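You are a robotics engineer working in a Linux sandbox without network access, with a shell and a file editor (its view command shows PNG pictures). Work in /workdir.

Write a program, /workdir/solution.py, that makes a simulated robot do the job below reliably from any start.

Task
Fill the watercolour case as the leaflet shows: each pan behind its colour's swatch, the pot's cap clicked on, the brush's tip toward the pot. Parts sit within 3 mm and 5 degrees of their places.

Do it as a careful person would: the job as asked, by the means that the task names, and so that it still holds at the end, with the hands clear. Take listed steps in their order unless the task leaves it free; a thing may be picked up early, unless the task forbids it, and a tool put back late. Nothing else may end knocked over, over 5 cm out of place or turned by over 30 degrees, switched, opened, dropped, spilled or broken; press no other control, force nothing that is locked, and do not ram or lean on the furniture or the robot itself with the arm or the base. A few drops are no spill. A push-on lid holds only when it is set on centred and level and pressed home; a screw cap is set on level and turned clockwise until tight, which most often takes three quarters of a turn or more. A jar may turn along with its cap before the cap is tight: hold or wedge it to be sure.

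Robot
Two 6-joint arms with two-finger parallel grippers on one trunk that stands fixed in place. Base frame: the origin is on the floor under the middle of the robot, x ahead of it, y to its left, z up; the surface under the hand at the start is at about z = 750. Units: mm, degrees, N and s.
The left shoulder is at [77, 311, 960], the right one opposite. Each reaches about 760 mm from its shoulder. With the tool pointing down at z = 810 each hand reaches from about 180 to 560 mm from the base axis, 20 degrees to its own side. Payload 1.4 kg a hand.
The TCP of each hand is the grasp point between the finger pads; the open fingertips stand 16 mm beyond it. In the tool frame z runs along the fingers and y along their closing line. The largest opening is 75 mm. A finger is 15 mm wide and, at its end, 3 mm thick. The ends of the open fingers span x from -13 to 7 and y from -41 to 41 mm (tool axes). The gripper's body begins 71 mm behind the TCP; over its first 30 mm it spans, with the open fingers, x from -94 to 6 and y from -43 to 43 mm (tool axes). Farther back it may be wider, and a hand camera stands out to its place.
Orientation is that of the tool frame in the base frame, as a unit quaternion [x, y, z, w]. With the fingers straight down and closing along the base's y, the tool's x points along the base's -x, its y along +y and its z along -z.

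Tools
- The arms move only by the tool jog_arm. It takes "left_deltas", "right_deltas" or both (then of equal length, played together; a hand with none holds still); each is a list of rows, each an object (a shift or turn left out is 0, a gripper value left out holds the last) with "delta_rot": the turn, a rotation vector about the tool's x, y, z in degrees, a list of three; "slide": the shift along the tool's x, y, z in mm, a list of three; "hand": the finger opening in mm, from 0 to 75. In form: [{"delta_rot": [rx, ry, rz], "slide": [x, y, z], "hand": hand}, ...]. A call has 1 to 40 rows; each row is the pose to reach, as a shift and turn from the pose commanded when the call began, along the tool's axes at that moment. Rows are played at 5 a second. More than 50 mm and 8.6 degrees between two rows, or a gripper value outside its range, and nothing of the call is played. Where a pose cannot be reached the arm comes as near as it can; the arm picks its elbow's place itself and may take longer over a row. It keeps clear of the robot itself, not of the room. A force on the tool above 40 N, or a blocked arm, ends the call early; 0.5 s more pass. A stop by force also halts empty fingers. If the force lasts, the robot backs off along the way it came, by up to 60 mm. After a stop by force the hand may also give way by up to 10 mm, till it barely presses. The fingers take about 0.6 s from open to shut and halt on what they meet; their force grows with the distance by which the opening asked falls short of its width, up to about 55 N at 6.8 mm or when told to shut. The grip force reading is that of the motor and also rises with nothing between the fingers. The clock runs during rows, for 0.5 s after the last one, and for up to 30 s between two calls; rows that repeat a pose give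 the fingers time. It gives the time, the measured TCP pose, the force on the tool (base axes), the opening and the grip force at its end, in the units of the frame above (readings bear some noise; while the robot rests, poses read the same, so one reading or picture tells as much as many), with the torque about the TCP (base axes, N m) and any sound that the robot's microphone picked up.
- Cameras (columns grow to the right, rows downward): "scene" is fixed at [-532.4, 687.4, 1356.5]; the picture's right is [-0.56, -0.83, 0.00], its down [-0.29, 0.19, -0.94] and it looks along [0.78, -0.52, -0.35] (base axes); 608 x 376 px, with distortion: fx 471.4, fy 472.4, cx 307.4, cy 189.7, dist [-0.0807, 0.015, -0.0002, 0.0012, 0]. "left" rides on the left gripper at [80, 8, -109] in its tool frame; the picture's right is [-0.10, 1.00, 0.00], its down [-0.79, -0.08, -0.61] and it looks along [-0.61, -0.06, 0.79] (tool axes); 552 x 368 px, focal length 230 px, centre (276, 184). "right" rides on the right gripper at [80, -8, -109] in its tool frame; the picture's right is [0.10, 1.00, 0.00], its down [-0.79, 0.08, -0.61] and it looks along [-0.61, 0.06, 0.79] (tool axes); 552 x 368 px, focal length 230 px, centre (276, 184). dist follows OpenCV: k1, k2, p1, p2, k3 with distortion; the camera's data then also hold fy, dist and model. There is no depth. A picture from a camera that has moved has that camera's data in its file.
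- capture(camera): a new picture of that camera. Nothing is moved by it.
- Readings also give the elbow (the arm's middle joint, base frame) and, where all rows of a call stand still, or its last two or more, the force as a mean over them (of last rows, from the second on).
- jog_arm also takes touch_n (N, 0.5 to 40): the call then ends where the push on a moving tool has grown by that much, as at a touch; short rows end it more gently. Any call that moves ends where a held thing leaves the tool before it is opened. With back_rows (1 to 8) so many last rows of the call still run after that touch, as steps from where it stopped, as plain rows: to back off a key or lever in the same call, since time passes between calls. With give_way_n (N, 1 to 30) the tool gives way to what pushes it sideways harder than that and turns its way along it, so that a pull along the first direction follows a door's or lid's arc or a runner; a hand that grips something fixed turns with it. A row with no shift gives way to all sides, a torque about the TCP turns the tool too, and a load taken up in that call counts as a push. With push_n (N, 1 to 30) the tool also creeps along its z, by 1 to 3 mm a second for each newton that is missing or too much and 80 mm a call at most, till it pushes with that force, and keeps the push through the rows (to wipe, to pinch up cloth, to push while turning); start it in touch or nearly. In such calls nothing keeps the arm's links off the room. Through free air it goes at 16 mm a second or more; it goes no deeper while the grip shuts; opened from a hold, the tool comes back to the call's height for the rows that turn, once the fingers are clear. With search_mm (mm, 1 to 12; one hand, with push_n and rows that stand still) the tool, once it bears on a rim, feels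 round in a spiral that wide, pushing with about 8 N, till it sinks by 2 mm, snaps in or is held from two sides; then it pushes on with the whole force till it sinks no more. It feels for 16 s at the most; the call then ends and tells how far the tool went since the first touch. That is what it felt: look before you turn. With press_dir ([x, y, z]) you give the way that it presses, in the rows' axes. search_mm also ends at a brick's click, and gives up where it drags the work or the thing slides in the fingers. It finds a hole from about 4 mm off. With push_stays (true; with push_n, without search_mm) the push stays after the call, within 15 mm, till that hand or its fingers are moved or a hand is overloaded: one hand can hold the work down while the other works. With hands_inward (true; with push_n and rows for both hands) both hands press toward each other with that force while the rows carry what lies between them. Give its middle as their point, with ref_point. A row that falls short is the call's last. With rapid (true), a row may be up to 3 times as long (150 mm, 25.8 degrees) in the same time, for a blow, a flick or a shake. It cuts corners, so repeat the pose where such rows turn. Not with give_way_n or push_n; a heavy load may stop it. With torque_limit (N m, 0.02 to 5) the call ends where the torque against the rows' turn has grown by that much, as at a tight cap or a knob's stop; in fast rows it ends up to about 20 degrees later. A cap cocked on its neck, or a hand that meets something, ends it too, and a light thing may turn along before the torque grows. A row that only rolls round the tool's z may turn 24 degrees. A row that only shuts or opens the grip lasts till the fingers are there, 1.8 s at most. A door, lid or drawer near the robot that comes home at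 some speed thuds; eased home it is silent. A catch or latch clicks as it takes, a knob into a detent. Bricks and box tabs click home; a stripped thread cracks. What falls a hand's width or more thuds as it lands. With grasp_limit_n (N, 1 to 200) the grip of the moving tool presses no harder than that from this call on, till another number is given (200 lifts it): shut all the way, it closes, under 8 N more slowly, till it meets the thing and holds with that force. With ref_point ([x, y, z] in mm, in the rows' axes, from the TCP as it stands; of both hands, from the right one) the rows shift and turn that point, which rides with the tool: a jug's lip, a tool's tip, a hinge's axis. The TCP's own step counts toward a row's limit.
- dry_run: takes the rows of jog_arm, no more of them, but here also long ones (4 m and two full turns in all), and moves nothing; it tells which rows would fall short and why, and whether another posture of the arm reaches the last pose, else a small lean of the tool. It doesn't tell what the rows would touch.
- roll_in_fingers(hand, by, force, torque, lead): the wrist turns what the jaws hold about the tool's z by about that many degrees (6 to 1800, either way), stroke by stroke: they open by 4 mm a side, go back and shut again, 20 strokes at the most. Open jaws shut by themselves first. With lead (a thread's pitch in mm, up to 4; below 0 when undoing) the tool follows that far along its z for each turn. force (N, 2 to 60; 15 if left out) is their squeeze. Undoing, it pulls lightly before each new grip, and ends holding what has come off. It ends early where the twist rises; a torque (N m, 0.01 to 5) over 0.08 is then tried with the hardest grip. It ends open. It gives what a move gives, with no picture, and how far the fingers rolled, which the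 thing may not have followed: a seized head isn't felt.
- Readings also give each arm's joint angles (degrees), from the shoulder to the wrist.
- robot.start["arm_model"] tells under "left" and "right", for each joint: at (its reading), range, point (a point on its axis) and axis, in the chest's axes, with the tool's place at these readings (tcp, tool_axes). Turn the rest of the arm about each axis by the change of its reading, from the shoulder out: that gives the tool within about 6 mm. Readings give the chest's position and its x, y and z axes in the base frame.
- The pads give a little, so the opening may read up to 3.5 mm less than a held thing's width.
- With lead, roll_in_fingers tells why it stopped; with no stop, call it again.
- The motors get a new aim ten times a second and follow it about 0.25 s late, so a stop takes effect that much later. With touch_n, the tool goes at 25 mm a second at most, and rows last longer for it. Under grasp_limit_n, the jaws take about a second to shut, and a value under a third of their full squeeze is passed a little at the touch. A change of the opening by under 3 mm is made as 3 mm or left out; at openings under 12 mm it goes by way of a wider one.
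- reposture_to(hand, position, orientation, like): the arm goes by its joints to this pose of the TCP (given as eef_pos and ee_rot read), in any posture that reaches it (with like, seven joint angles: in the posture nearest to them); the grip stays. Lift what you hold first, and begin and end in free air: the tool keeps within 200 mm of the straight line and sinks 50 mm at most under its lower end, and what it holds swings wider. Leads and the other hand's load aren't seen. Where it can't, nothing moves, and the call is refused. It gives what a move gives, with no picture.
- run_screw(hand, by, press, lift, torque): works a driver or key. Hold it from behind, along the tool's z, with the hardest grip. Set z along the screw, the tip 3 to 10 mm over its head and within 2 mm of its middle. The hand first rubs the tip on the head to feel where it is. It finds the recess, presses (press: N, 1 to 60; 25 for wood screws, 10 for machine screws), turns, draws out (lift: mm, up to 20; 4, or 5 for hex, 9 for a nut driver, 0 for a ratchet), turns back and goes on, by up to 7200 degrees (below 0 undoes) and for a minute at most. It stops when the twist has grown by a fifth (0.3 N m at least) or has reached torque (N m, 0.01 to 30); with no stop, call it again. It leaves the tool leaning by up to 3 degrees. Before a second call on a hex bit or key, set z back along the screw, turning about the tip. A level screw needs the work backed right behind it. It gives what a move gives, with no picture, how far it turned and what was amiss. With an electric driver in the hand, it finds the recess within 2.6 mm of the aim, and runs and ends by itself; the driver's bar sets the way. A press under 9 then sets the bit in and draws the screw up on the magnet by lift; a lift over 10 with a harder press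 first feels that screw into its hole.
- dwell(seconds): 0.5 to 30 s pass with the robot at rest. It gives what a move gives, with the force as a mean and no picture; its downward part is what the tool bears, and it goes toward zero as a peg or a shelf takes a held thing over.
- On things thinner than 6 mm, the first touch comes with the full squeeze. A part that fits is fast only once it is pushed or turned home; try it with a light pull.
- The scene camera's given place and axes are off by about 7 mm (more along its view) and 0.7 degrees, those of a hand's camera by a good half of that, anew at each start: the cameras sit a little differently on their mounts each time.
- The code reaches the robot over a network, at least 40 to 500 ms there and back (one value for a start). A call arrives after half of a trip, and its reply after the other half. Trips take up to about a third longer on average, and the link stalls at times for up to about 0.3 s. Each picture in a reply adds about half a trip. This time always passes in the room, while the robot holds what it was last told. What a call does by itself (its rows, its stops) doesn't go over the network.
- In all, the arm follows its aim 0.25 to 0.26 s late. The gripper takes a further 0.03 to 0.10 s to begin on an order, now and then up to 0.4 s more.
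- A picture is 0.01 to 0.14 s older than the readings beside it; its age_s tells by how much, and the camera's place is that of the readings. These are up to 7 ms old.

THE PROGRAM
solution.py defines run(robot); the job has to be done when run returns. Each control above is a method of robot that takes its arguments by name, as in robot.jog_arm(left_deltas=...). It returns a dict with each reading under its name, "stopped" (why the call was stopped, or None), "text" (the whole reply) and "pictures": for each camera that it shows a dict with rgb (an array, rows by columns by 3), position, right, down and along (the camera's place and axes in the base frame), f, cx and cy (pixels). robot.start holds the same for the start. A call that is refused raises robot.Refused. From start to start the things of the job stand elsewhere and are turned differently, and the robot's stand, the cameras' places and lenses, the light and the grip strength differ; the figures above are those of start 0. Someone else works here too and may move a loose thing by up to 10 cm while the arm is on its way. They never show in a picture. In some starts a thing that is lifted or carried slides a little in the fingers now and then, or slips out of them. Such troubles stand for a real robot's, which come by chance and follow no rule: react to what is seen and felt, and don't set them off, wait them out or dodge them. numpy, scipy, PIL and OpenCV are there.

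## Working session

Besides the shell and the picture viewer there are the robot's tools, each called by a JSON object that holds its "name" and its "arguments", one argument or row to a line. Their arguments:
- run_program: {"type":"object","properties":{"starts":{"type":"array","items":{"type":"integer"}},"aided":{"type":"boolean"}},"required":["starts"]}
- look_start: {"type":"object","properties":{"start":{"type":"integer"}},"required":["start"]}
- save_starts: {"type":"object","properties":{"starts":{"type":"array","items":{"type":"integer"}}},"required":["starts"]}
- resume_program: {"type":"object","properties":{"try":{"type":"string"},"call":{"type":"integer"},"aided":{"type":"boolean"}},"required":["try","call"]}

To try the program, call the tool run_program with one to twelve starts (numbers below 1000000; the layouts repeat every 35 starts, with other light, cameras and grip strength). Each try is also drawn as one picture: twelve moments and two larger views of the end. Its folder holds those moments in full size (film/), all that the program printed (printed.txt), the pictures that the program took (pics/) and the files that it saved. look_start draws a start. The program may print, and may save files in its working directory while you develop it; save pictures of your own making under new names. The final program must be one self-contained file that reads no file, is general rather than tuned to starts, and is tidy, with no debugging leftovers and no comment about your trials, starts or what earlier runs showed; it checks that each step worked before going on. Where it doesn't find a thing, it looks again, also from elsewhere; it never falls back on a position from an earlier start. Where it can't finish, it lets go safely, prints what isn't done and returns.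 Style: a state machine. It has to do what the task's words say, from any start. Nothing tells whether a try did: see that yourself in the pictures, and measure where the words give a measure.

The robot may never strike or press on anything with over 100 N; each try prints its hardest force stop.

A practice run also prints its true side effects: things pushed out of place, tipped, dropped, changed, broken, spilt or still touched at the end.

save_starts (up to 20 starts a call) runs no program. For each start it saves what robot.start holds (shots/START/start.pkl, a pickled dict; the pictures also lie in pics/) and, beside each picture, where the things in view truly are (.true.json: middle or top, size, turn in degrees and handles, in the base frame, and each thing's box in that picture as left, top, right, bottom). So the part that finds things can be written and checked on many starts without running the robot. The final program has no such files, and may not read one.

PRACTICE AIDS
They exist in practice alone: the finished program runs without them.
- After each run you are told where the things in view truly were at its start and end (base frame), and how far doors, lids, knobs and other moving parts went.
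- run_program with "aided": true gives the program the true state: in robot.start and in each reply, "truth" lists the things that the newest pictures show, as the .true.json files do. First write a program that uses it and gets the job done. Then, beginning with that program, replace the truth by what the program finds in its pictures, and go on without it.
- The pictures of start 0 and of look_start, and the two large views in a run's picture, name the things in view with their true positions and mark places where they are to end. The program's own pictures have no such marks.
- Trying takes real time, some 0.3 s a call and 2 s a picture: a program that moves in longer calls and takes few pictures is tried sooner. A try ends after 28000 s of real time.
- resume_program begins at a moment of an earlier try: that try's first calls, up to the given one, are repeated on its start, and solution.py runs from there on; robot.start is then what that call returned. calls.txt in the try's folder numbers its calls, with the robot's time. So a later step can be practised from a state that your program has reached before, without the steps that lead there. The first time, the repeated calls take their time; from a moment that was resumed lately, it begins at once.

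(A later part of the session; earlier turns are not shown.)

View /workdir/tmp/a.png

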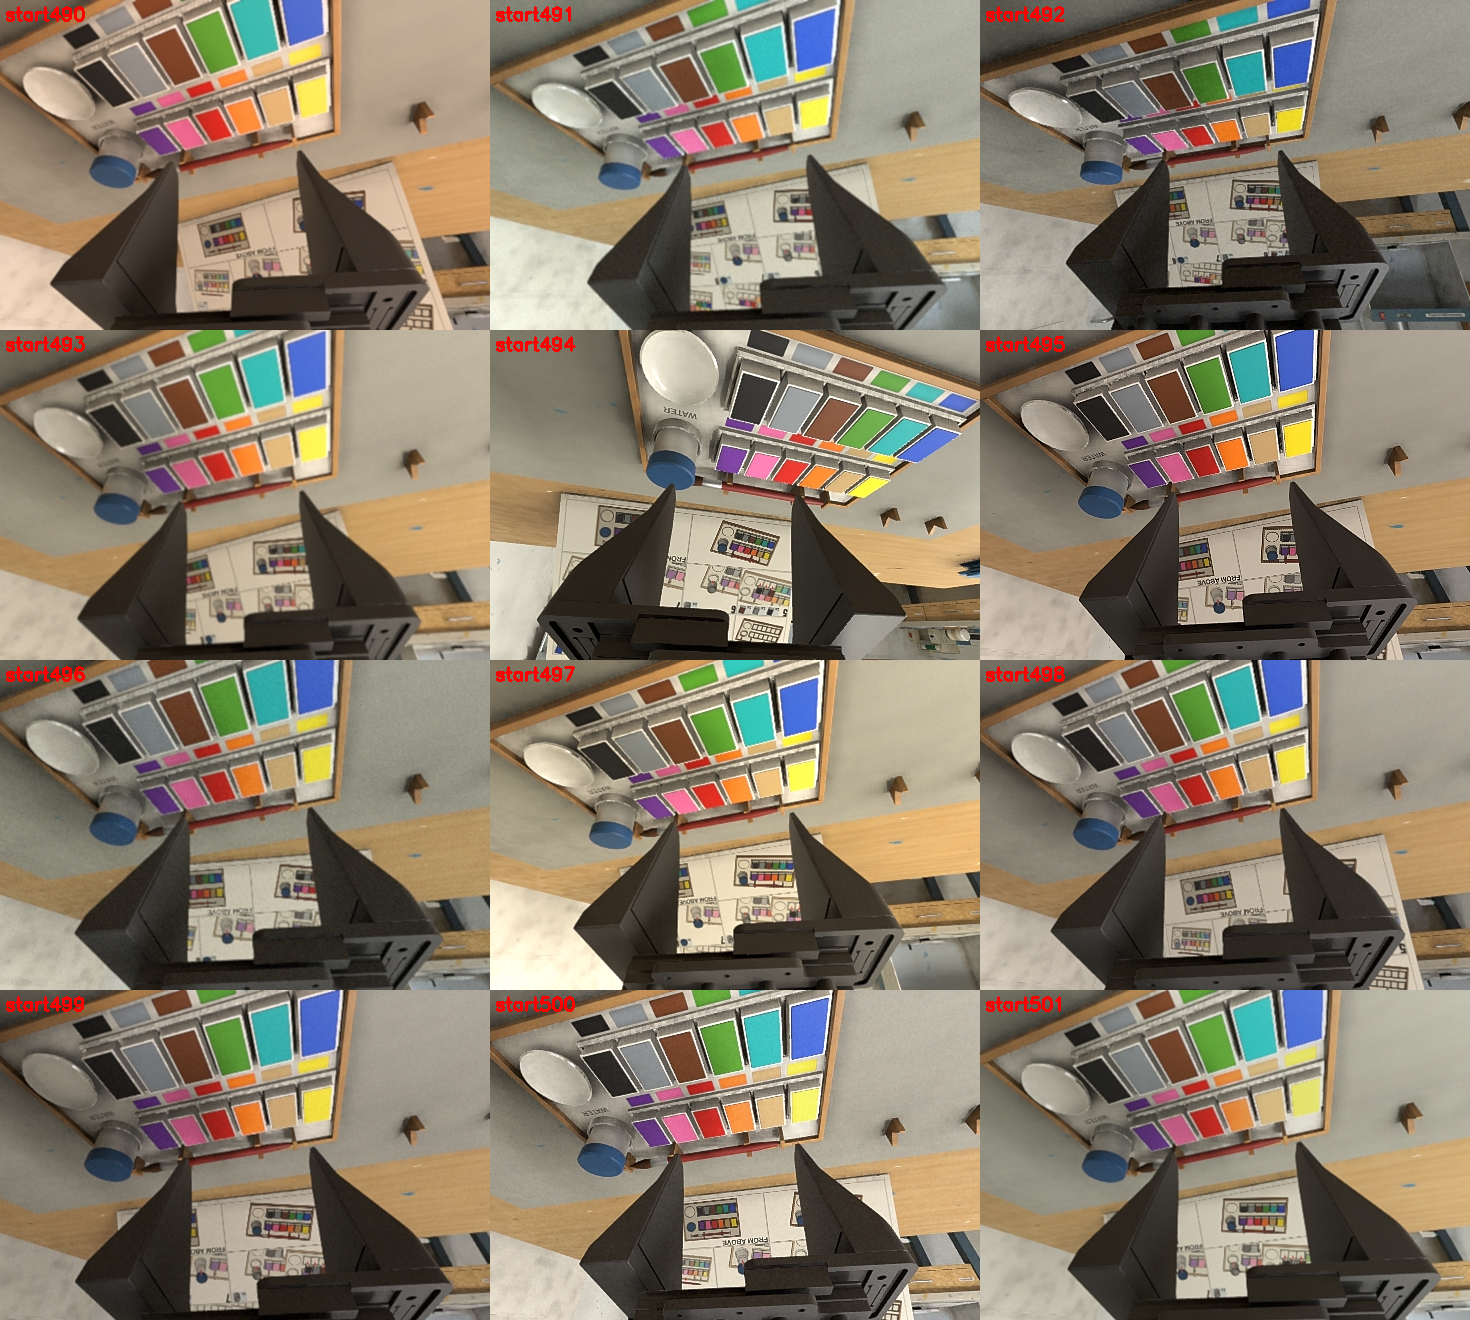

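{"name": "run_program", "arguments": {
  "starts": [502,503,504,505,506,507,508,509,510,511,512,513],
  "aided": false
}}

```text
start 502: the program ran to its end; ended at 877 s after 532 calls; force stops 0; side effects: none; picture: runs/040_start502/film.png
truly, at the start (base frame, mm): yellow paint pan middle [520.0, -295.0, 769.0], turned -93.0 degrees; beige paint pan middle [450.0, 147.0, 769.0], turned 61.0 degrees; orange paint pan middle [440.0, -429.0, 769.0], turned -87.0 degrees; red paint pan middle [520.0, 229.0, 769.0], turned -83.0 degrees; pink paint pan middle [440.0, 95.0, 769.0], turned -100.0 degrees; purple paint pan middle [520.0, -362.0, 769.0], turned -82.0 degrees; blue paint pan middle [520.0, 162.0, 769.0], turned -94.0 degrees; teal paint pan middle [520.0, -429.0, 769.0], turned -92.0 degrees; green paint pan middle [440.0, -295.0, 769.0], turned -88.0 degrees; brown paint pan middle [520.0, 95.0, 769.0], turned -84.0 degrees; grey paint pan middle [440.0, -362.0, 769.0], turned -98.0 degrees; black paint pan middle [440.0, 229.0, 769.0], turned -99.0 degrees; water pot middle [610.0, -324.0, 782.0], turned -1.0 degrees; mop brush middle [620.0, 157.0, 778.0], turned 55.0 degrees; pot cap middle [610.0, -400.0, 767.0], turned -90.0 degrees; blue t-shirt middle [392.0, 691.0, 760.0], its own corners (two of the hem, then the upper outer ends) [[192.0, 842.0, 752.0], [215.0, 530.0, 752.0], [505.0, 479.0, 754.0], [489.0, 864.0, 751.0]], the middle of its top edge [500.0, 691.0, 752.0], 56% lying open
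truly, at the end (base frame, mm): yellow paint pan middle [545.0, 13.0, 777.0], turned -90.0 degrees; beige paint pan middle [545.0, -19.0, 777.0], turned 90.0 degrees; orange paint pan middle [544.0, -51.0, 777.0], turned -90.0 degrees; red paint pan middle [545.0, -83.0, 777.0], turned -90.0 degrees; pink paint pan middle [544.0, -115.0, 777.0], turned -90.0 degrees; purple paint pan middle [544.0, -147.0, 777.0], turned -90.0 degrees; blue paint pan middle [475.0, 13.0, 777.0], turned -90.0 degrees; teal paint pan middle [475.0, -19.0, 777.0], turned -90.0 degrees; green paint pan middle [475.0, -51.0, 777.0], turned -90.0 degrees; brown paint pan middle [475.0, -83.0, 777.0], turned -90.0 degrees; grey paint pan middle [475.0, -115.0, 777.0], turned -90.0 degrees; black paint pan middle [474.0, -147.0, 777.0], turned -90.0 degrees; water pot middle [546.0, -201.0, 790.0], turned 20.0 degrees; mop brush middle [590.0, -109.0, 786.0], turned 0.0 degrees; pot cap middle [546.0, -201.0, 811.0], turned 142.0 degrees; blue t-shirt middle [392.0, 691.0, 760.0], its own corners (two of the hem, then the upper outer ends) [[192.0, 842.0, 752.0], [215.0, 530.0, 752.0], [505.0, 479.0, 754.0], [489.0, 864.0, 751.0]], the middle of its top edge [500.0, 691.0, 752.0], 56% lying open
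pick: the part is not where it was
put: the part has slipped in the fingers
pick: the part has gone
The case is filled.

start 503: the program ran to its end; ended at 836 s after 508 calls; force stops 0; side effects: none; picture: runs/040_start503/film.png
truly, at the start (base frame, mm): yellow paint pan middle [520.0, -195.0, 769.0], turned -93.0 degrees; beige paint pan middle [440.0, 262.0, 769.0], turned -89.0 degrees; orange paint pan middle [455.0, -315.0, 769.0], turned 74.0 degrees; red paint pan middle [507.0, 312.0, 769.0], turned -73.0 degrees; pink paint pan middle [440.0, 195.0, 769.0], turned -100.0 degrees; purple paint pan middle [520.0, -262.0, 769.0], turned -82.0 degrees; blue paint pan middle [520.0, 262.0, 769.0], turned -94.0 degrees; teal paint pan middle [520.0, -329.0, 769.0], turned -92.0 degrees; green paint pan middle [445.0, -209.0, 769.0], turned -99.0 degrees; brown paint pan middle [520.0, 195.0, 769.0], turned -84.0 degrees; grey paint pan middle [440.0, -262.0, 769.0], turned -98.0 degrees; black paint pan middle [440.0, 329.0, 769.0], turned -99.0 degrees; water pot middle [610.0, -215.0, 782.0], turned -90.0 degrees; mop brush middle [620.0, 257.0, 778.0], turned 53.0 degrees; pot cap middle [610.0, -300.0, 767.0], turned -90.0 degrees; blue t-shirt middle [392.0, 791.0, 760.0], its own corners (two of the hem, then the upper outer ends) [[192.0, 942.0, 752.0], [215.0, 630.0, 752.0], [504.0, 579.0, 754.0], [489.0, 964.0, 751.0]], the middle of its top edge [500.0, 792.0, 752.0], 56% lying open
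truly, at the end (base frame, mm): yellow paint pan middle [544.0, 113.0, 777.0], turned -90.0 degrees; beige paint pan middle [544.0, 81.0, 777.0], turned -90.0 degrees; orange paint pan middle [544.0, 49.0, 777.0], turned 90.0 degrees; red paint pan middle [544.0, 17.0, 777.0], turned -90.0 degrees; pink paint pan middle [544.0, -15.0, 777.0], turned -90.0 degrees; purple paint pan middle [544.0, -47.0, 777.0], turned -90.0 degrees; blue paint pan middle [474.0, 113.0, 777.0], turned -90.0 degrees; teal paint pan middle [474.0, 81.0, 777.0], turned -90.0 degrees; green paint pan middle [474.0, 49.0, 777.0], turned -90.0 degrees; brown paint pan middle [474.0, 17.0, 777.0], turned -90.0 degrees; grey paint pan middle [474.0, -15.0, 777.0], turned -90.0 degrees; black paint pan middle [474.0, -47.0, 777.0], turned -90.0 degrees; water pot middle [546.0, -101.0, 790.0], turned -93.0 degrees; mop brush middle [590.0, -9.0, 786.0], turned 0.0 degrees; pot cap middle [546.0, -101.0, 811.0], turned -107.0 degrees
put: stopped in row 7 (right hand): the held thing left the tool; the commanded pose is now the measured one
pick: the part is not where it was
The case is filled.

start 504: the program ran to its end; ended at 752 s after 485 calls; force stops 0; side effects: none; picture: runs/040_start504/film.png
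truly, at the start (base frame, mm): yellow paint pan middle [520.0, -295.0, 769.0], turned -93.0 degrees; beige paint pan middle [428.0, 166.0, 769.0], turned -130.0 degrees; orange paint pan middle [440.0, -429.0, 769.0], turned -87.0 degrees; red paint pan middle [520.0, 229.0, 769.0], turned -83.0 degrees; pink paint pan middle [440.0, 95.0, 769.0], turned -100.0 degrees; purple paint pan middle [520.0, -362.0, 769.0], turned -82.0 degrees; blue paint pan middle [530.0, 148.0, 769.0], turned -34.0 degrees; teal paint pan middle [520.0, -429.0, 769.0], turned -92.0 degrees; green paint pan middle [440.0, -295.0, 769.0], turned -88.0 degrees; brown paint pan middle [520.0, 95.0, 769.0], turned -84.0 degrees; grey paint pan middle [440.0, -362.0, 769.0], turned -98.0 degrees; black paint pan middle [440.0, 229.0, 769.0], turned -99.0 degrees; water pot middle [616.0, -305.0, 782.0], turned 2.0 degrees; mop brush middle [620.0, 157.0, 778.0], turned 55.0 degrees; pot cap middle [610.0, -400.0, 767.0], turned -90.0 degrees; blue t-shirt middle [392.0, 691.0, 760.0], its own corners (two of the hem, then the upper outer ends) [[192.0, 842.0, 752.0], [215.0, 530.0, 752.0], [505.0, 479.0, 754.0], [489.0, 864.0, 751.0]], the middle of its top edge [500.0, 691.0, 752.0], 56% lying open
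truly, at the end (base frame, mm): yellow paint pan middle [544.0, 13.0, 777.0], turned -90.0 degrees; beige paint pan middle [544.0, -19.0, 777.0], turned -90.0 degrees; orange paint pan middle [544.0, -51.0, 777.0], turned -90.0 degrees; red paint pan middle [544.0, -83.0, 777.0], turned -90.0 degrees; pink paint pan middle [544.0, -115.0, 777.0], turned -90.0 degrees; purple paint pan middle [544.0, -148.0, 777.0], turned -90.0 degrees; blue paint pan middle [474.0, 13.0, 777.0], turned -90.0 degrees; teal paint pan middle [474.0, -19.0, 777.0], turned -90.0 degrees; green paint pan middle [474.0, -51.0, 777.0], turned -90.0 degrees; brown paint pan middle [474.0, -83.0, 777.0], turned -90.0 degrees; grey paint pan middle [474.0, -115.0, 777.0], turned -90.0 degrees; black paint pan middle [474.0, -147.0, 777.0], turned -90.0 degrees; water pot middle [546.0, -201.0, 790.0], turned 9.0 degrees; mop brush middle [590.0, -110.0, 786.0], turned 0.0 degrees; pot cap middle [546.0, -201.0, 811.0], turned -65.0 degrees; blue t-shirt middle [392.0, 691.0, 760.0], its own corners (two of the hem, then the upper outer ends) [[192.0, 842.0, 752.0], [215.0, 530.0, 752.0], [505.0, 479.0, 754.0], [489.0, 864.0, 751.0]], the middle of its top edge [500.0, 691.0, 752.0], 56% lying open
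The case is filled.

start 505: the program ran to its end; ended at 733 s after 519 calls; force stops 0; side effects: none; picture: runs/040_start505/film.png
truly, at the start (base frame, mm): yellow paint pan middle [520.0, -295.0, 769.0], turned -93.0 degrees; beige paint pan middle [428.0, 169.0, 769.0], turned -59.0 degrees; orange paint pan middle [440.0, -429.0, 769.0], turned -87.0 degrees; red paint pan middle [524.0, 247.0, 769.0], turned 153.0 degrees; pink paint pan middle [440.0, 95.0, 769.0], turned -100.0 degrees; purple paint pan middle [520.0, -362.0, 769.0], turned -82.0 degrees; blue paint pan middle [520.0, 162.0, 769.0], turned -94.0 degrees; teal paint pan middle [501.0, -436.0, 769.0], turned -169.0 degrees; green paint pan middle [431.0, -302.0, 769.0], turned 90.0 degrees; brown paint pan middle [520.0, 95.0, 769.0], turned -84.0 degrees; grey paint pan middle [425.0, -371.0, 769.0], turned 171.0 degrees; black paint pan middle [440.0, 229.0, 769.0], turned -99.0 degrees; water pot middle [610.0, -315.0, 782.0], turned -90.0 degrees; mop brush middle [620.0, 157.0, 778.0], turned 53.0 degrees; pot cap middle [610.0, -400.0, 767.0], turned -90.0 degrees; blue t-shirt middle [392.0, 691.0, 760.0], its own corners (two of the hem, then the upper outer ends) [[192.0, 842.0, 752.0], [215.0, 530.0, 752.0], [505.0, 479.0, 754.0], [489.0, 864.0, 751.0]], the middle of its top edge [500.0, 691.0, 752.0], 56% lying open
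truly, at the end (base frame, mm): yellow paint pan middle [544.0, 13.0, 777.0], turned -90.0 degrees; beige paint pan middle [544.0, -19.0, 777.0], turned -90.0 degrees; orange paint pan middle [545.0, -51.0, 777.0], turned -90.0 degrees; red paint pan middle [545.0, -83.0, 777.0], turned 90.0 degrees; pink paint pan middle [545.0, -115.0, 777.0], turned -90.0 degrees; purple paint pan middle [544.0, -148.0, 777.0], turned -90.0 degrees; blue paint pan middle [475.0, 13.0, 777.0], turned -90.0 degrees; teal paint pan middle [474.0, -19.0, 777.0], turned -90.0 degrees; green paint pan middle [474.0, -51.0, 777.0], turned 90.0 degrees; brown paint pan middle [474.0, -83.0, 777.0], turned -90.0 degrees; grey paint pan middle [475.0, -115.0, 777.0], turned 90.0 degrees; black paint pan middle [474.0, -147.0, 777.0], turned -90.0 degrees; water pot middle [546.0, -201.0, 790.0], turned -64.0 degrees; mop brush middle [590.0, -109.0, 786.0], turned 0.0 degrees; pot cap middle [546.0, -201.0, 811.0], turned -57.0 degrees; watercolour case middle [520.0, -100.0, 775.0], turned -90.0 degrees
The case is filled.

start 506: the program ran to its end; ended at 809 s after 481 calls; force stops 0; side effects: none; picture: runs/040_start506/film.png
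truly, at the start (base frame, mm): yellow paint pan middle [521.0, -235.0, 769.0], turned -2.0 degrees; beige paint pan middle [440.0, 212.0, 769.0], turned -89.0 degrees; orange paint pan middle [440.0, -379.0, 769.0], turned -87.0 degrees; red paint pan middle [520.0, 279.0, 769.0], turned -83.0 degrees; pink paint pan middle [440.0, 145.0, 769.0], turned -100.0 degrees; purple paint pan middle [520.0, -312.0, 769.0], turned -82.0 degrees; blue paint pan middle [520.0, 212.0, 769.0], turned -94.0 degrees; teal paint pan middle [520.0, -379.0, 769.0], turned -92.0 degrees; green paint pan middle [440.0, -245.0, 769.0], turned -88.0 degrees; brown paint pan middle [520.0, 145.0, 769.0], turned -84.0 degrees; grey paint pan middle [440.0, -312.0, 769.0], turned -98.0 degrees; black paint pan middle [449.0, 263.0, 769.0], turned 178.0 degrees; water pot middle [610.0, -265.0, 782.0], turned -90.0 degrees; mop brush middle [620.0, 207.0, 778.0], turned 54.0 degrees; pot cap middle [627.0, -364.0, 767.0], turned 173.0 degrees; blue t-shirt middle [392.0, 741.0, 760.0], its own corners (two of the hem, then the upper outer ends) [[192.0, 892.0, 752.0], [215.0, 580.0, 752.0], [505.0, 529.0, 754.0], [489.0, 914.0, 751.0]], the middle of its top edge [500.0, 741.0, 752.0], 56% lying open
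truly, at the end (base frame, mm): yellow paint pan middle [544.0, 63.0, 777.0], turned -90.0 degrees; beige paint pan middle [544.0, 31.0, 777.0], turned -90.0 degrees; orange paint pan middle [544.0, -1.0, 777.0], turned -90.0 degrees; red paint pan middle [544.0, -33.0, 777.0], turned -90.0 degrees; pink paint pan middle [544.0, -65.0, 777.0], turned -90.0 degrees; purple paint pan middle [544.0, -97.0, 777.0], turned -90.0 degrees; blue paint pan middle [474.0, 63.0, 777.0], turned -90.0 degrees; teal paint pan middle [474.0, 31.0, 777.0], turned -90.0 degrees; green paint pan middle [474.0, -1.0, 777.0], turned -90.0 degrees; brown paint pan middle [474.0, -33.0, 777.0], turned -90.0 degrees; grey paint pan middle [474.0, -65.0, 777.0], turned -90.0 degrees; black paint pan middle [474.0, -98.0, 777.0], turned 90.0 degrees; water pot middle [546.0, -151.0, 790.0], turned -74.0 degrees; mop brush middle [590.0, -59.0, 786.0], turned 0.0 degrees; pot cap middle [546.0, -151.0, 811.0], turned 165.0 degrees; watercolour case middle [520.0, -50.0, 775.0], turned -90.0 degrees
pick: the part is not where it was
The case is filled.

start 507: the program ran to its end; ended at 1205 s after 506 calls; force stops 0; side effects: none; picture: runs/040_start507/film.png
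truly, at the start (base frame, mm): yellow paint pan middle [570.0, -195.0, 769.0], turned -93.0 degrees; beige paint pan middle [480.0, 258.0, 769.0], turned -165.0 degrees; orange paint pan middle [490.0, -329.0, 769.0], turned -87.0 degrees; red paint pan middle [561.0, 330.0, 769.0], turned -159.0 degrees; pink paint pan middle [490.0, 195.0, 769.0], turned -100.0 degrees; purple paint pan middle [570.0, -262.0, 769.0], turned -82.0 degrees; blue paint pan middle [577.0, 269.0, 769.0], turned 148.0 degrees; teal paint pan middle [570.0, -329.0, 769.0], turned -92.0 degrees; green paint pan middle [490.0, -195.0, 769.0], turned -88.0 degrees; brown paint pan middle [570.0, 195.0, 769.0], turned -84.0 degrees; grey paint pan middle [490.0, -262.0, 769.0], turned -98.0 degrees; black paint pan middle [490.0, 329.0, 769.0], turned -99.0 degrees; water pot middle [666.0, -222.0, 782.0], turned 177.0 degrees; mop brush middle [670.0, 257.0, 778.0], turned 55.0 degrees; pot cap middle [660.0, -300.0, 767.0], turned -90.0 degrees
truly, at the end (base frame, mm): yellow paint pan middle [595.0, 113.0, 777.0], turned -90.0 degrees; beige paint pan middle [595.0, 81.0, 777.0], turned -90.0 degrees; orange paint pan middle [595.0, 49.0, 777.0], turned -90.0 degrees; red paint pan middle [594.0, 17.0, 777.0], turned -90.0 degrees; pink paint pan middle [595.0, -15.0, 777.0], turned -90.0 degrees; purple paint pan middle [594.0, -48.0, 777.0], turned -90.0 degrees; blue paint pan middle [525.0, 113.0, 777.0], turned 90.0 degrees; teal paint pan middle [525.0, 81.0, 777.0], turned -90.0 degrees; green paint pan middle [525.0, 49.0, 777.0], turned -90.0 degrees; brown paint pan middle [525.0, 17.0, 777.0], turned -90.0 degrees; grey paint pan middle [525.0, -15.0, 777.0], turned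 -90.0 degrees; black paint pan middle [524.0, -48.0, 777.0], turned -90.0 degrees; water pot middle [713.0, -162.0, 782.0], turned 176.0 degrees; mop brush middle [640.0, -8.0, 786.0], turned 0.0 degrees; pot cap middle [660.0, -300.0, 767.0], turned -90.0 degrees
pick: the part is not where it was
no way to take the water pot
no way to take the water pot
no way to take the water pot
pick: the part is not where it was
no way to take the water pot
no way to take the water pot
pick: the part is not where it was
no way to take the water pot
no way to take the water pot
no way to take the water pot
Not done: water pot, pot cap

start 508: the program ran to its end; ended at 683 s after 494 calls; force stops 0; side effects: none; picture: runs/040_start508/film.png
truly, at the start (base frame, mm): yellow paint pan middle [520.0, -345.0, 769.0], turned -93.0 degrees; beige paint pan middle [440.0, 112.0, 769.0], turned -89.0 degrees; orange paint pan middle [440.0, -479.0, 769.0], turned -87.0 degrees; red paint pan middle [520.0, 179.0, 769.0], turned -83.0 degrees; pink paint pan middle [440.0, 45.0, 769.0], turned -100.0 degrees; purple paint pan middle [520.0, -412.0, 769.0], turned -82.0 degrees; blue paint pan middle [519.0, 102.0, 769.0], turned -28.0 degrees; teal paint pan middle [520.0, -479.0, 769.0], turned -92.0 degrees; green paint pan middle [440.0, -345.0, 769.0], turned -88.0 degrees; brown paint pan middle [520.0, 45.0, 769.0], turned -84.0 degrees; grey paint pan middle [427.0, -423.0, 769.0], turned 6.0 degrees; black paint pan middle [427.0, 160.0, 769.0], turned 102.0 degrees; water pot middle [610.0, -365.0, 782.0], turned -90.0 degrees; mop brush middle [620.0, 107.0, 778.0], turned 54.0 degrees; pot cap middle [610.0, -450.0, 767.0], turned -90.0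 degrees; blue t-shirt middle [392.0, 641.0, 760.0], its own corners (two of the hem, then the upper outer ends) [[192.0, 792.0, 752.0], [215.0, 480.0, 752.0], [505.0, 429.0, 754.0], [489.0, 814.0, 751.0]], the middle of its top edge [500.0, 641.0, 752.0], 56% lying open
truly, at the end (base frame, mm): yellow paint pan middle [544.0, -37.0, 777.0], turned -90.0 degrees; beige paint pan middle [544.0, -69.0, 777.0], turned -90.0 degrees; orange paint pan middle [544.0, -101.0, 777.0], turned -90.0 degrees; red paint pan middle [544.0, -133.0, 777.0], turned -90.0 degrees; pink paint pan middle [544.0, -165.0, 777.0], turned -90.0 degrees; purple paint pan middle [544.0, -197.0, 777.0], turned -90.0 degrees; blue paint pan middle [474.0, -37.0, 777.0], turned -90.0 degrees; teal paint pan middle [474.0, -69.0, 777.0], turned -90.0 degrees; green paint pan middle [474.0, -101.0, 777.0], turned -91.0 degrees; brown paint pan middle [474.0, -133.0, 777.0], turned -91.0 degrees; grey paint pan middle [474.0, -165.0, 777.0], turned 90.0 degrees; black paint pan middle [474.0, -197.0, 777.0], turned 90.0 degrees; water pot middle [546.0, -251.0, 790.0], turned -74.0 degrees; mop brush middle [590.0, -156.0, 786.0], turned 0.0 degrees; pot cap middle [546.0, -251.0, 811.0], turned -30.0 degrees; blue t-shirt middle [392.0, 641.0, 760.0], its own corners (two of the hem, then the upper outer ends) [[192.0, 792.0, 752.0], [215.0, 480.0, 752.0], [505.0, 429.0, 754.0], [489.0, 814.0, 751.0]], the middle of its top edge [500.0, 641.0, 752.0], 56% lying open
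pick: the part is not where it was
The case is filled.

start 509: the program ran to its end; ended at 665 s after 453 calls; force stops 0; side effects: none; picture: runs/040_start509/film.png
truly, at the start (base frame, mm): yellow paint pan middle [520.0, -245.0, 769.0], turned -93.0 degrees; beige paint pan middle [440.0, 212.0, 769.0], turned -89.0 degrees; orange paint pan middle [440.0, -379.0, 769.0], turned -87.0 degrees; red paint pan middle [520.0, 279.0, 769.0], turned -83.0 degrees; pink paint pan middle [459.0, 152.0, 769.0], turned -29.0 degrees; purple paint pan middle [520.0, -312.0, 769.0], turned -82.0 degrees; blue paint pan middle [526.0, 204.0, 769.0], turned 34.0 degrees; teal paint pan middle [530.0, -398.0, 769.0], turned -87.0 degrees; green paint pan middle [440.0, -245.0, 769.0], turned -88.0 degrees; brown paint pan middle [520.0, 145.0, 769.0], turned -84.0 degrees; grey paint pan middle [440.0, -312.0, 769.0], turned -98.0 degrees; black paint pan middle [440.0, 279.0, 769.0], turned -99.0 degrees; water pot middle [610.0, -265.0, 782.0], turned -90.0 degrees; mop brush middle [620.0, 207.0, 778.0], turned 54.0 degrees; pot cap middle [610.0, -350.0, 767.0], turned -90.0 degrees; blue t-shirt middle [392.0, 741.0, 760.0], its own corners (two of the hem, then the upper outer ends) [[192.0, 892.0, 752.0], [215.0, 580.0, 752.0], [505.0, 529.0, 754.0], [489.0, 914.0, 751.0]], the middle of its top edge [500.0, 741.0, 752.0], 56% lying open
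truly, at the end (base frame, mm): yellow paint pan middle [544.0, 63.0, 777.0], turned -90.0 degrees; beige paint pan middle [544.0, 31.0, 777.0], turned -90.0 degrees; orange paint pan middle [544.0, -1.0, 777.0], turned -90.0 degrees; red paint pan middle [544.0, -33.0, 777.0], turned -90.0 degrees; pink paint pan middle [544.0, -65.0, 777.0], turned -90.0 degrees; purple paint pan middle [544.0, -97.0, 777.0], turned -90.0 degrees; blue paint pan middle [474.0, 63.0, 777.0], turned 90.0 degrees; teal paint pan middle [474.0, 31.0, 777.0], turned -90.0 degrees; green paint pan middle [474.0, -1.0, 777.0], turned -90.0 degrees; brown paint pan middle [474.0, -33.0, 777.0], turned -90.0 degrees; grey paint pan middle [474.0, -65.0, 777.0], turned -90.0 degrees; black paint pan middle [474.0, -98.0, 777.0], turned -90.0 degrees; water pot middle [546.0, -151.0, 790.0], turned -74.0 degrees; mop brush middle [590.0, -58.0, 786.0], turned 0.0 degrees; pot cap middle [546.0, -151.0, 811.0], turned 3.0 degrees; watercolour case middle [520.0, -50.0, 775.0], turned -90.0 degrees
The case is filled.

start 510: the program ran to its end; ended at 784 s after 474 calls; force stops 0; side effects: none; picture: runs/040_start510/film.png
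truly, at the start (base frame, mm): yellow paint pan middle [520.0, -245.0, 769.0], turned -93.0 degrees; beige paint pan middle [440.0, 212.0, 769.0], turned -89.0 degrees; orange paint pan middle [440.0, -379.0, 769.0], turned -87.0 degrees; red paint pan middle [520.0, 279.0, 769.0], turned -83.0 degrees; pink paint pan middle [440.0, 145.0, 769.0], turned -100.0 degrees; purple paint pan middle [520.0, -312.0, 769.0], turned -82.0 degrees; blue paint pan middle [501.0, 205.0, 769.0], turned 144.0 degrees; teal paint pan middle [520.0, -379.0, 769.0], turned -92.0 degrees; green paint pan middle [440.0, -245.0, 769.0], turned -88.0 degrees; brown paint pan middle [503.0, 132.0, 769.0], turned -95.0 degrees; grey paint pan middle [425.0, -318.0, 769.0], turned -148.0 degrees; black paint pan middle [440.0, 279.0, 769.0], turned -99.0 degrees; water pot middle [604.0, -274.0, 782.0], turned 44.0 degrees; mop brush middle [620.0, 207.0, 778.0], turned 55.0 degrees; pot cap middle [610.0, -350.0, 767.0], turned -90.0 degrees; blue t-shirt middle [392.0, 741.0, 760.0], its own corners (two of the hem, then the upper outer ends) [[192.0, 892.0, 752.0], [215.0, 580.0, 752.0], [505.0, 529.0, 754.0], [489.0, 914.0, 751.0]], the middle of its top edge [500.0, 741.0, 752.0], 56% lying open
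truly, at the end (base frame, mm): yellow paint pan middle [544.0, 63.0, 777.0], turned -90.0 degrees; beige paint pan middle [544.0, 31.0, 777.0], turned -90.0 degrees; orange paint pan middle [544.0, -1.0, 777.0], turned -90.0 degrees; red paint pan middle [544.0, -33.0, 777.0], turned -90.0 degrees; pink paint pan middle [544.0, -65.0, 777.0], turned -90.0 degrees; purple paint pan middle [544.0, -98.0, 777.0], turned -90.0 degrees; blue paint pan middle [475.0, 63.0, 777.0], turned 90.0 degrees; teal paint pan middle [474.0, 31.0, 777.0], turned -90.0 degrees; green paint pan middle [474.0, -1.0, 777.0], turned -90.0 degrees; brown paint pan middle [474.0, -33.0, 777.0], turned -90.0 degrees; grey paint pan middle [474.0, -65.0, 777.0], turned -90.0 degrees; black paint pan middle [474.0, -98.0, 777.0], turned -90.0 degrees; water pot middle [547.0, -151.0, 790.0], turned 44.0 degrees; mop brush middle [590.0, -58.0, 786.0], turned 0.0 degrees; pot cap middle [547.0, -151.0, 811.0], turned -70.0 degrees; blue t-shirt middle [392.0, 741.0, 760.0], its own corners (two of the hem, then the upper outer ends) [[192.0, 892.0, 752.0], [215.0, 580.0, 752.0], [505.0, 529.0, 754.0], [489.0, 914.0, 751.0]], the middle of its top edge [500.0, 741.0, 752.0], 56% lying open
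The case is filled.

start 511: the program ran to its end; ended at 691 s after 463 calls; force stops 0; side effects: none; picture: runs/040_start511/film.png
truly, at the start (base frame, mm): yellow paint pan middle [520.0, -295.0, 769.0], turned -93.0 degrees; beige paint pan middle [440.0, 162.0, 769.0], turned -89.0 degrees; orange paint pan middle [440.0, -429.0, 769.0], turned -87.0 degrees; red paint pan middle [528.0, 247.0, 769.0], turned 22.0 degrees; pink paint pan middle [440.0, 95.0, 769.0], turned -100.0 degrees; purple paint pan middle [520.0, -362.0, 769.0], turned -82.0 degrees; blue paint pan middle [520.0, 162.0, 769.0], turned -94.0 degrees; teal paint pan middle [519.0, -441.0, 769.0], turned 100.0 degrees; green paint pan middle [447.0, -306.0, 769.0], turned 36.0 degrees; brown paint pan middle [520.0, 95.0, 769.0], turned -84.0 degrees; grey paint pan middle [440.0, -362.0, 769.0], turned -98.0 degrees; black paint pan middle [440.0, 229.0, 769.0], turned -99.0 degrees; water pot middle [610.0, -315.0, 782.0], turned -90.0 degrees; mop brush middle [620.0, 157.0, 778.0], turned 54.0 degrees; pot cap middle [626.0, -400.0, 767.0], turned 176.0 degrees; blue t-shirt middle [392.0, 691.0, 760.0], its own corners (two of the hem, then the upper outer ends) [[192.0, 842.0, 752.0], [215.0, 530.0, 752.0], [505.0, 479.0, 754.0], [489.0, 864.0, 751.0]], the middle of its top edge [500.0, 691.0, 752.0], 56% lying open
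truly, at the end (base frame, mm): yellow paint pan middle [544.0, 13.0, 777.0], turned -90.0 degrees; beige paint pan middle [544.0, -19.0, 777.0], turned -90.0 degrees; orange paint pan middle [544.0, -51.0, 777.0], turned -90.0 degrees; red paint pan middle [544.0, -83.0, 777.0], turned 90.0 degrees; pink paint pan middle [544.0, -115.0, 777.0], turned -90.0 degrees; purple paint pan middle [544.0, -148.0, 777.0], turned -90.0 degrees; blue paint pan middle [474.0, 13.0, 777.0], turned -90.0 degrees; teal paint pan middle [474.0, -19.0, 777.0], turned 90.0 degrees; green paint pan middle [474.0, -51.0, 777.0], turned 90.0 degrees; brown paint pan middle [474.0, -83.0, 777.0], turned -90.0 degrees; grey paint pan middle [474.0, -115.0, 777.0], turned -90.0 degrees; black paint pan middle [474.0, -148.0, 777.0], turned -90.0 degrees; water pot middle [546.0, -201.0, 790.0], turned -83.0 degrees; mop brush middle [590.0, -108.0, 786.0], turned 0.0 degrees; pot cap middle [546.0, -201.0, 811.0], turned -151.0 degrees; blue t-shirt middle [392.0, 691.0, 760.0], its own corners (two of the hem, then the upper outer ends) [[192.0, 842.0, 752.0], [215.0, 530.0, 752.0], [505.0, 479.0, 754.0], [489.0, 864.0, 751.0]], the middle of its top edge [500.0, 691.0, 752.0], 56% lying open
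pick: the part is not where it was
The case is filled.

start 512: the program ran to its end; ended at 924 s after 526 calls; force stops 0; side effects: none; picture: runs/040_start512/film.png
truly, at the start (base frame, mm): yellow paint pan middle [570.0, -245.0, 769.0], turned -93.0 degrees; beige paint pan middle [490.0, 212.0, 769.0], turned -89.0 degrees; orange paint pan middle [488.0, -364.0, 769.0], turned -55.0 degrees; red paint pan middle [570.0, 279.0, 769.0], turned -83.0 degrees; pink paint pan middle [490.0, 145.0, 769.0], turned -100.0 degrees; purple paint pan middle [570.0, -312.0, 769.0], turned -82.0 degrees; blue paint pan middle [575.0, 224.0, 769.0], turned -116.0 degrees; teal paint pan middle [570.0, -379.0, 769.0], turned -92.0 degrees; green paint pan middle [497.0, -225.0, 769.0], turned -81.0 degrees; brown paint pan middle [570.0, 145.0, 769.0], turned -84.0 degrees; grey paint pan middle [490.0, -312.0, 769.0], turned -98.0 degrees; black paint pan middle [490.0, 279.0, 769.0], turned -99.0 degrees; water pot middle [660.0, -265.0, 782.0], turned -90.0 degrees; mop brush middle [670.0, 207.0, 778.0], turned 53.0 degrees; pot cap middle [660.0, -350.0, 767.0], turned -90.0 degrees; blue t-shirt middle [442.0, 741.0, 760.0], its own corners (two of the hem, then the upper outer ends) [[242.0, 892.0, 752.0], [265.0, 580.0, 752.0], [555.0, 529.0, 754.0], [539.0, 914.0, 751.0]], the middle of its top edge [550.0, 741.0, 752.0], 56% lying open
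truly, at the end (base frame, mm): yellow paint pan middle [595.0, 63.0, 777.0], turned -90.0 degrees; beige paint pan middle [595.0, 31.0, 777.0], turned -90.0 degrees; orange paint pan middle [595.0, -1.0, 777.0], turned -90.0 degrees; red paint pan middle [595.0, -33.0, 777.0], turned -90.0 degrees; pink paint pan middle [595.0, -65.0, 777.0], turned -90.0 degrees; purple paint pan middle [595.0, -98.0, 777.0], turned -90.0 degrees; blue paint pan middle [524.0, 63.0, 777.0], turned -90.0 degrees; teal paint pan middle [525.0, 31.0, 777.0], turned -90.0 degrees; green paint pan middle [525.0, -1.0, 777.0], turned -90.0 degrees; brown paint pan middle [525.0, -33.0, 777.0], turned -90.0 degrees; grey paint pan middle [525.0, -65.0, 777.0], turned -90.0 degrees; black paint pan middle [524.0, -98.0, 777.0], turned -90.0 degrees; water pot middle [597.0, -151.0, 790.0], turned -85.0 degrees; mop brush middle [640.0, -58.0, 786.0], turned 0.0 degrees; pot cap middle [597.0, -151.0, 811.0], turned -120.0 degrees; blue t-shirt middle [442.0, 741.0, 760.0], its own corners (two of the hem, then the upper outer ends) [[242.0, 892.0, 752.0], [265.0, 580.0, 752.0], [555.0, 529.0, 754.0], [539.0, 914.0, 751.0]], the middle of its top edge [550.0, 741.0, 752.0], 56% lying open
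The case is filled.

start 513: the program ran to its end; ended at 674 s after 457 calls; force stops 0; side effects: none; picture: runs/040_start513/film.png
truly, at the start (base frame, mm): yellow paint pan middle [520.0, -245.0, 769.0], turned -93.0 degrees; beige paint pan middle [445.0, 228.0, 769.0], turned 118.0 degrees; orange paint pan middle [440.0, -379.0, 769.0], turned -87.0 degrees; red paint pan middle [535.0, 264.0, 769.0], turned 89.0 degrees; pink paint pan middle [440.0, 145.0, 769.0], turned -100.0 degrees; purple paint pan middle [520.0, -312.0, 769.0], turned -82.0 degrees; blue paint pan middle [520.0, 212.0, 769.0], turned -94.0 degrees; teal paint pan middle [520.0, -379.0, 769.0], turned -92.0 degrees; green paint pan middle [440.0, -245.0, 769.0], turned -88.0 degrees; brown paint pan middle [520.0, 145.0, 769.0], turned -84.0 degrees; grey paint pan middle [440.0, -312.0, 769.0], turned -98.0 degrees; black paint pan middle [440.0, 279.0, 769.0], turned -99.0 degrees; water pot middle [610.0, -265.0, 782.0], turned -90.0 degrees; mop brush middle [620.0, 207.0, 778.0], turned 54.0 degrees; pot cap middle [610.0, -350.0, 767.0], turned -90.0 degrees; blue t-shirt middle [392.0, 741.0, 760.0], its own corners (two of the hem, then the upper outer ends) [[192.0, 892.0, 752.0], [215.0, 580.0, 752.0], [505.0, 529.0, 754.0], [489.0, 914.0, 751.0]], the middle of its top edge [500.0, 741.0, 752.0], 56% lying open
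truly, at the end (base frame, mm): yellow paint pan middle [545.0, 63.0, 777.0], turned -90.0 degrees; beige paint pan middle [544.0, 31.0, 777.0], turned 90.0 degrees; orange paint pan middle [545.0, -1.0, 777.0], turned -90.0 degrees; red paint pan middle [545.0, -33.0, 777.0], turned 90.0 degrees; pink paint pan middle [544.0, -65.0, 777.0], turned -90.0 degrees; purple paint pan middle [544.0, -98.0, 777.0], turned -90.0 degrees; blue paint pan middle [474.0, 63.0, 777.0], turned -90.0 degrees; teal paint pan middle [475.0, 31.0, 777.0], turned -90.0 degrees; green paint pan middle [475.0, -1.0, 777.0], turned -90.0 degrees; brown paint pan middle [475.0, -33.0, 777.0], turned -90.0 degrees; grey paint pan middle [475.0, -65.0, 777.0], turned -90.0 degrees; black paint pan middle [474.0, -98.0, 777.0], turned -90.0 degrees; water pot middle [546.0, -152.0, 790.0], turned -98.0 degrees; mop brush middle [590.0, -58.0, 786.0], turned 0.0 degrees; pot cap middle [546.0, -152.0, 811.0], turned -39.0 degrees; blue t-shirt middle [392.0, 741.0, 760.0], its own corners (two of the hem, then the upper outer ends) [[192.0, 892.0, 752.0], [215.0, 580.0, 752.0], [505.0, 529.0, 754.0], [489.0, 914.0, 751.0]], the middle of its top edge [500.0, 741.0, 752.0], 56% lying open
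pick: the part is not where it was
The case is filled.
```

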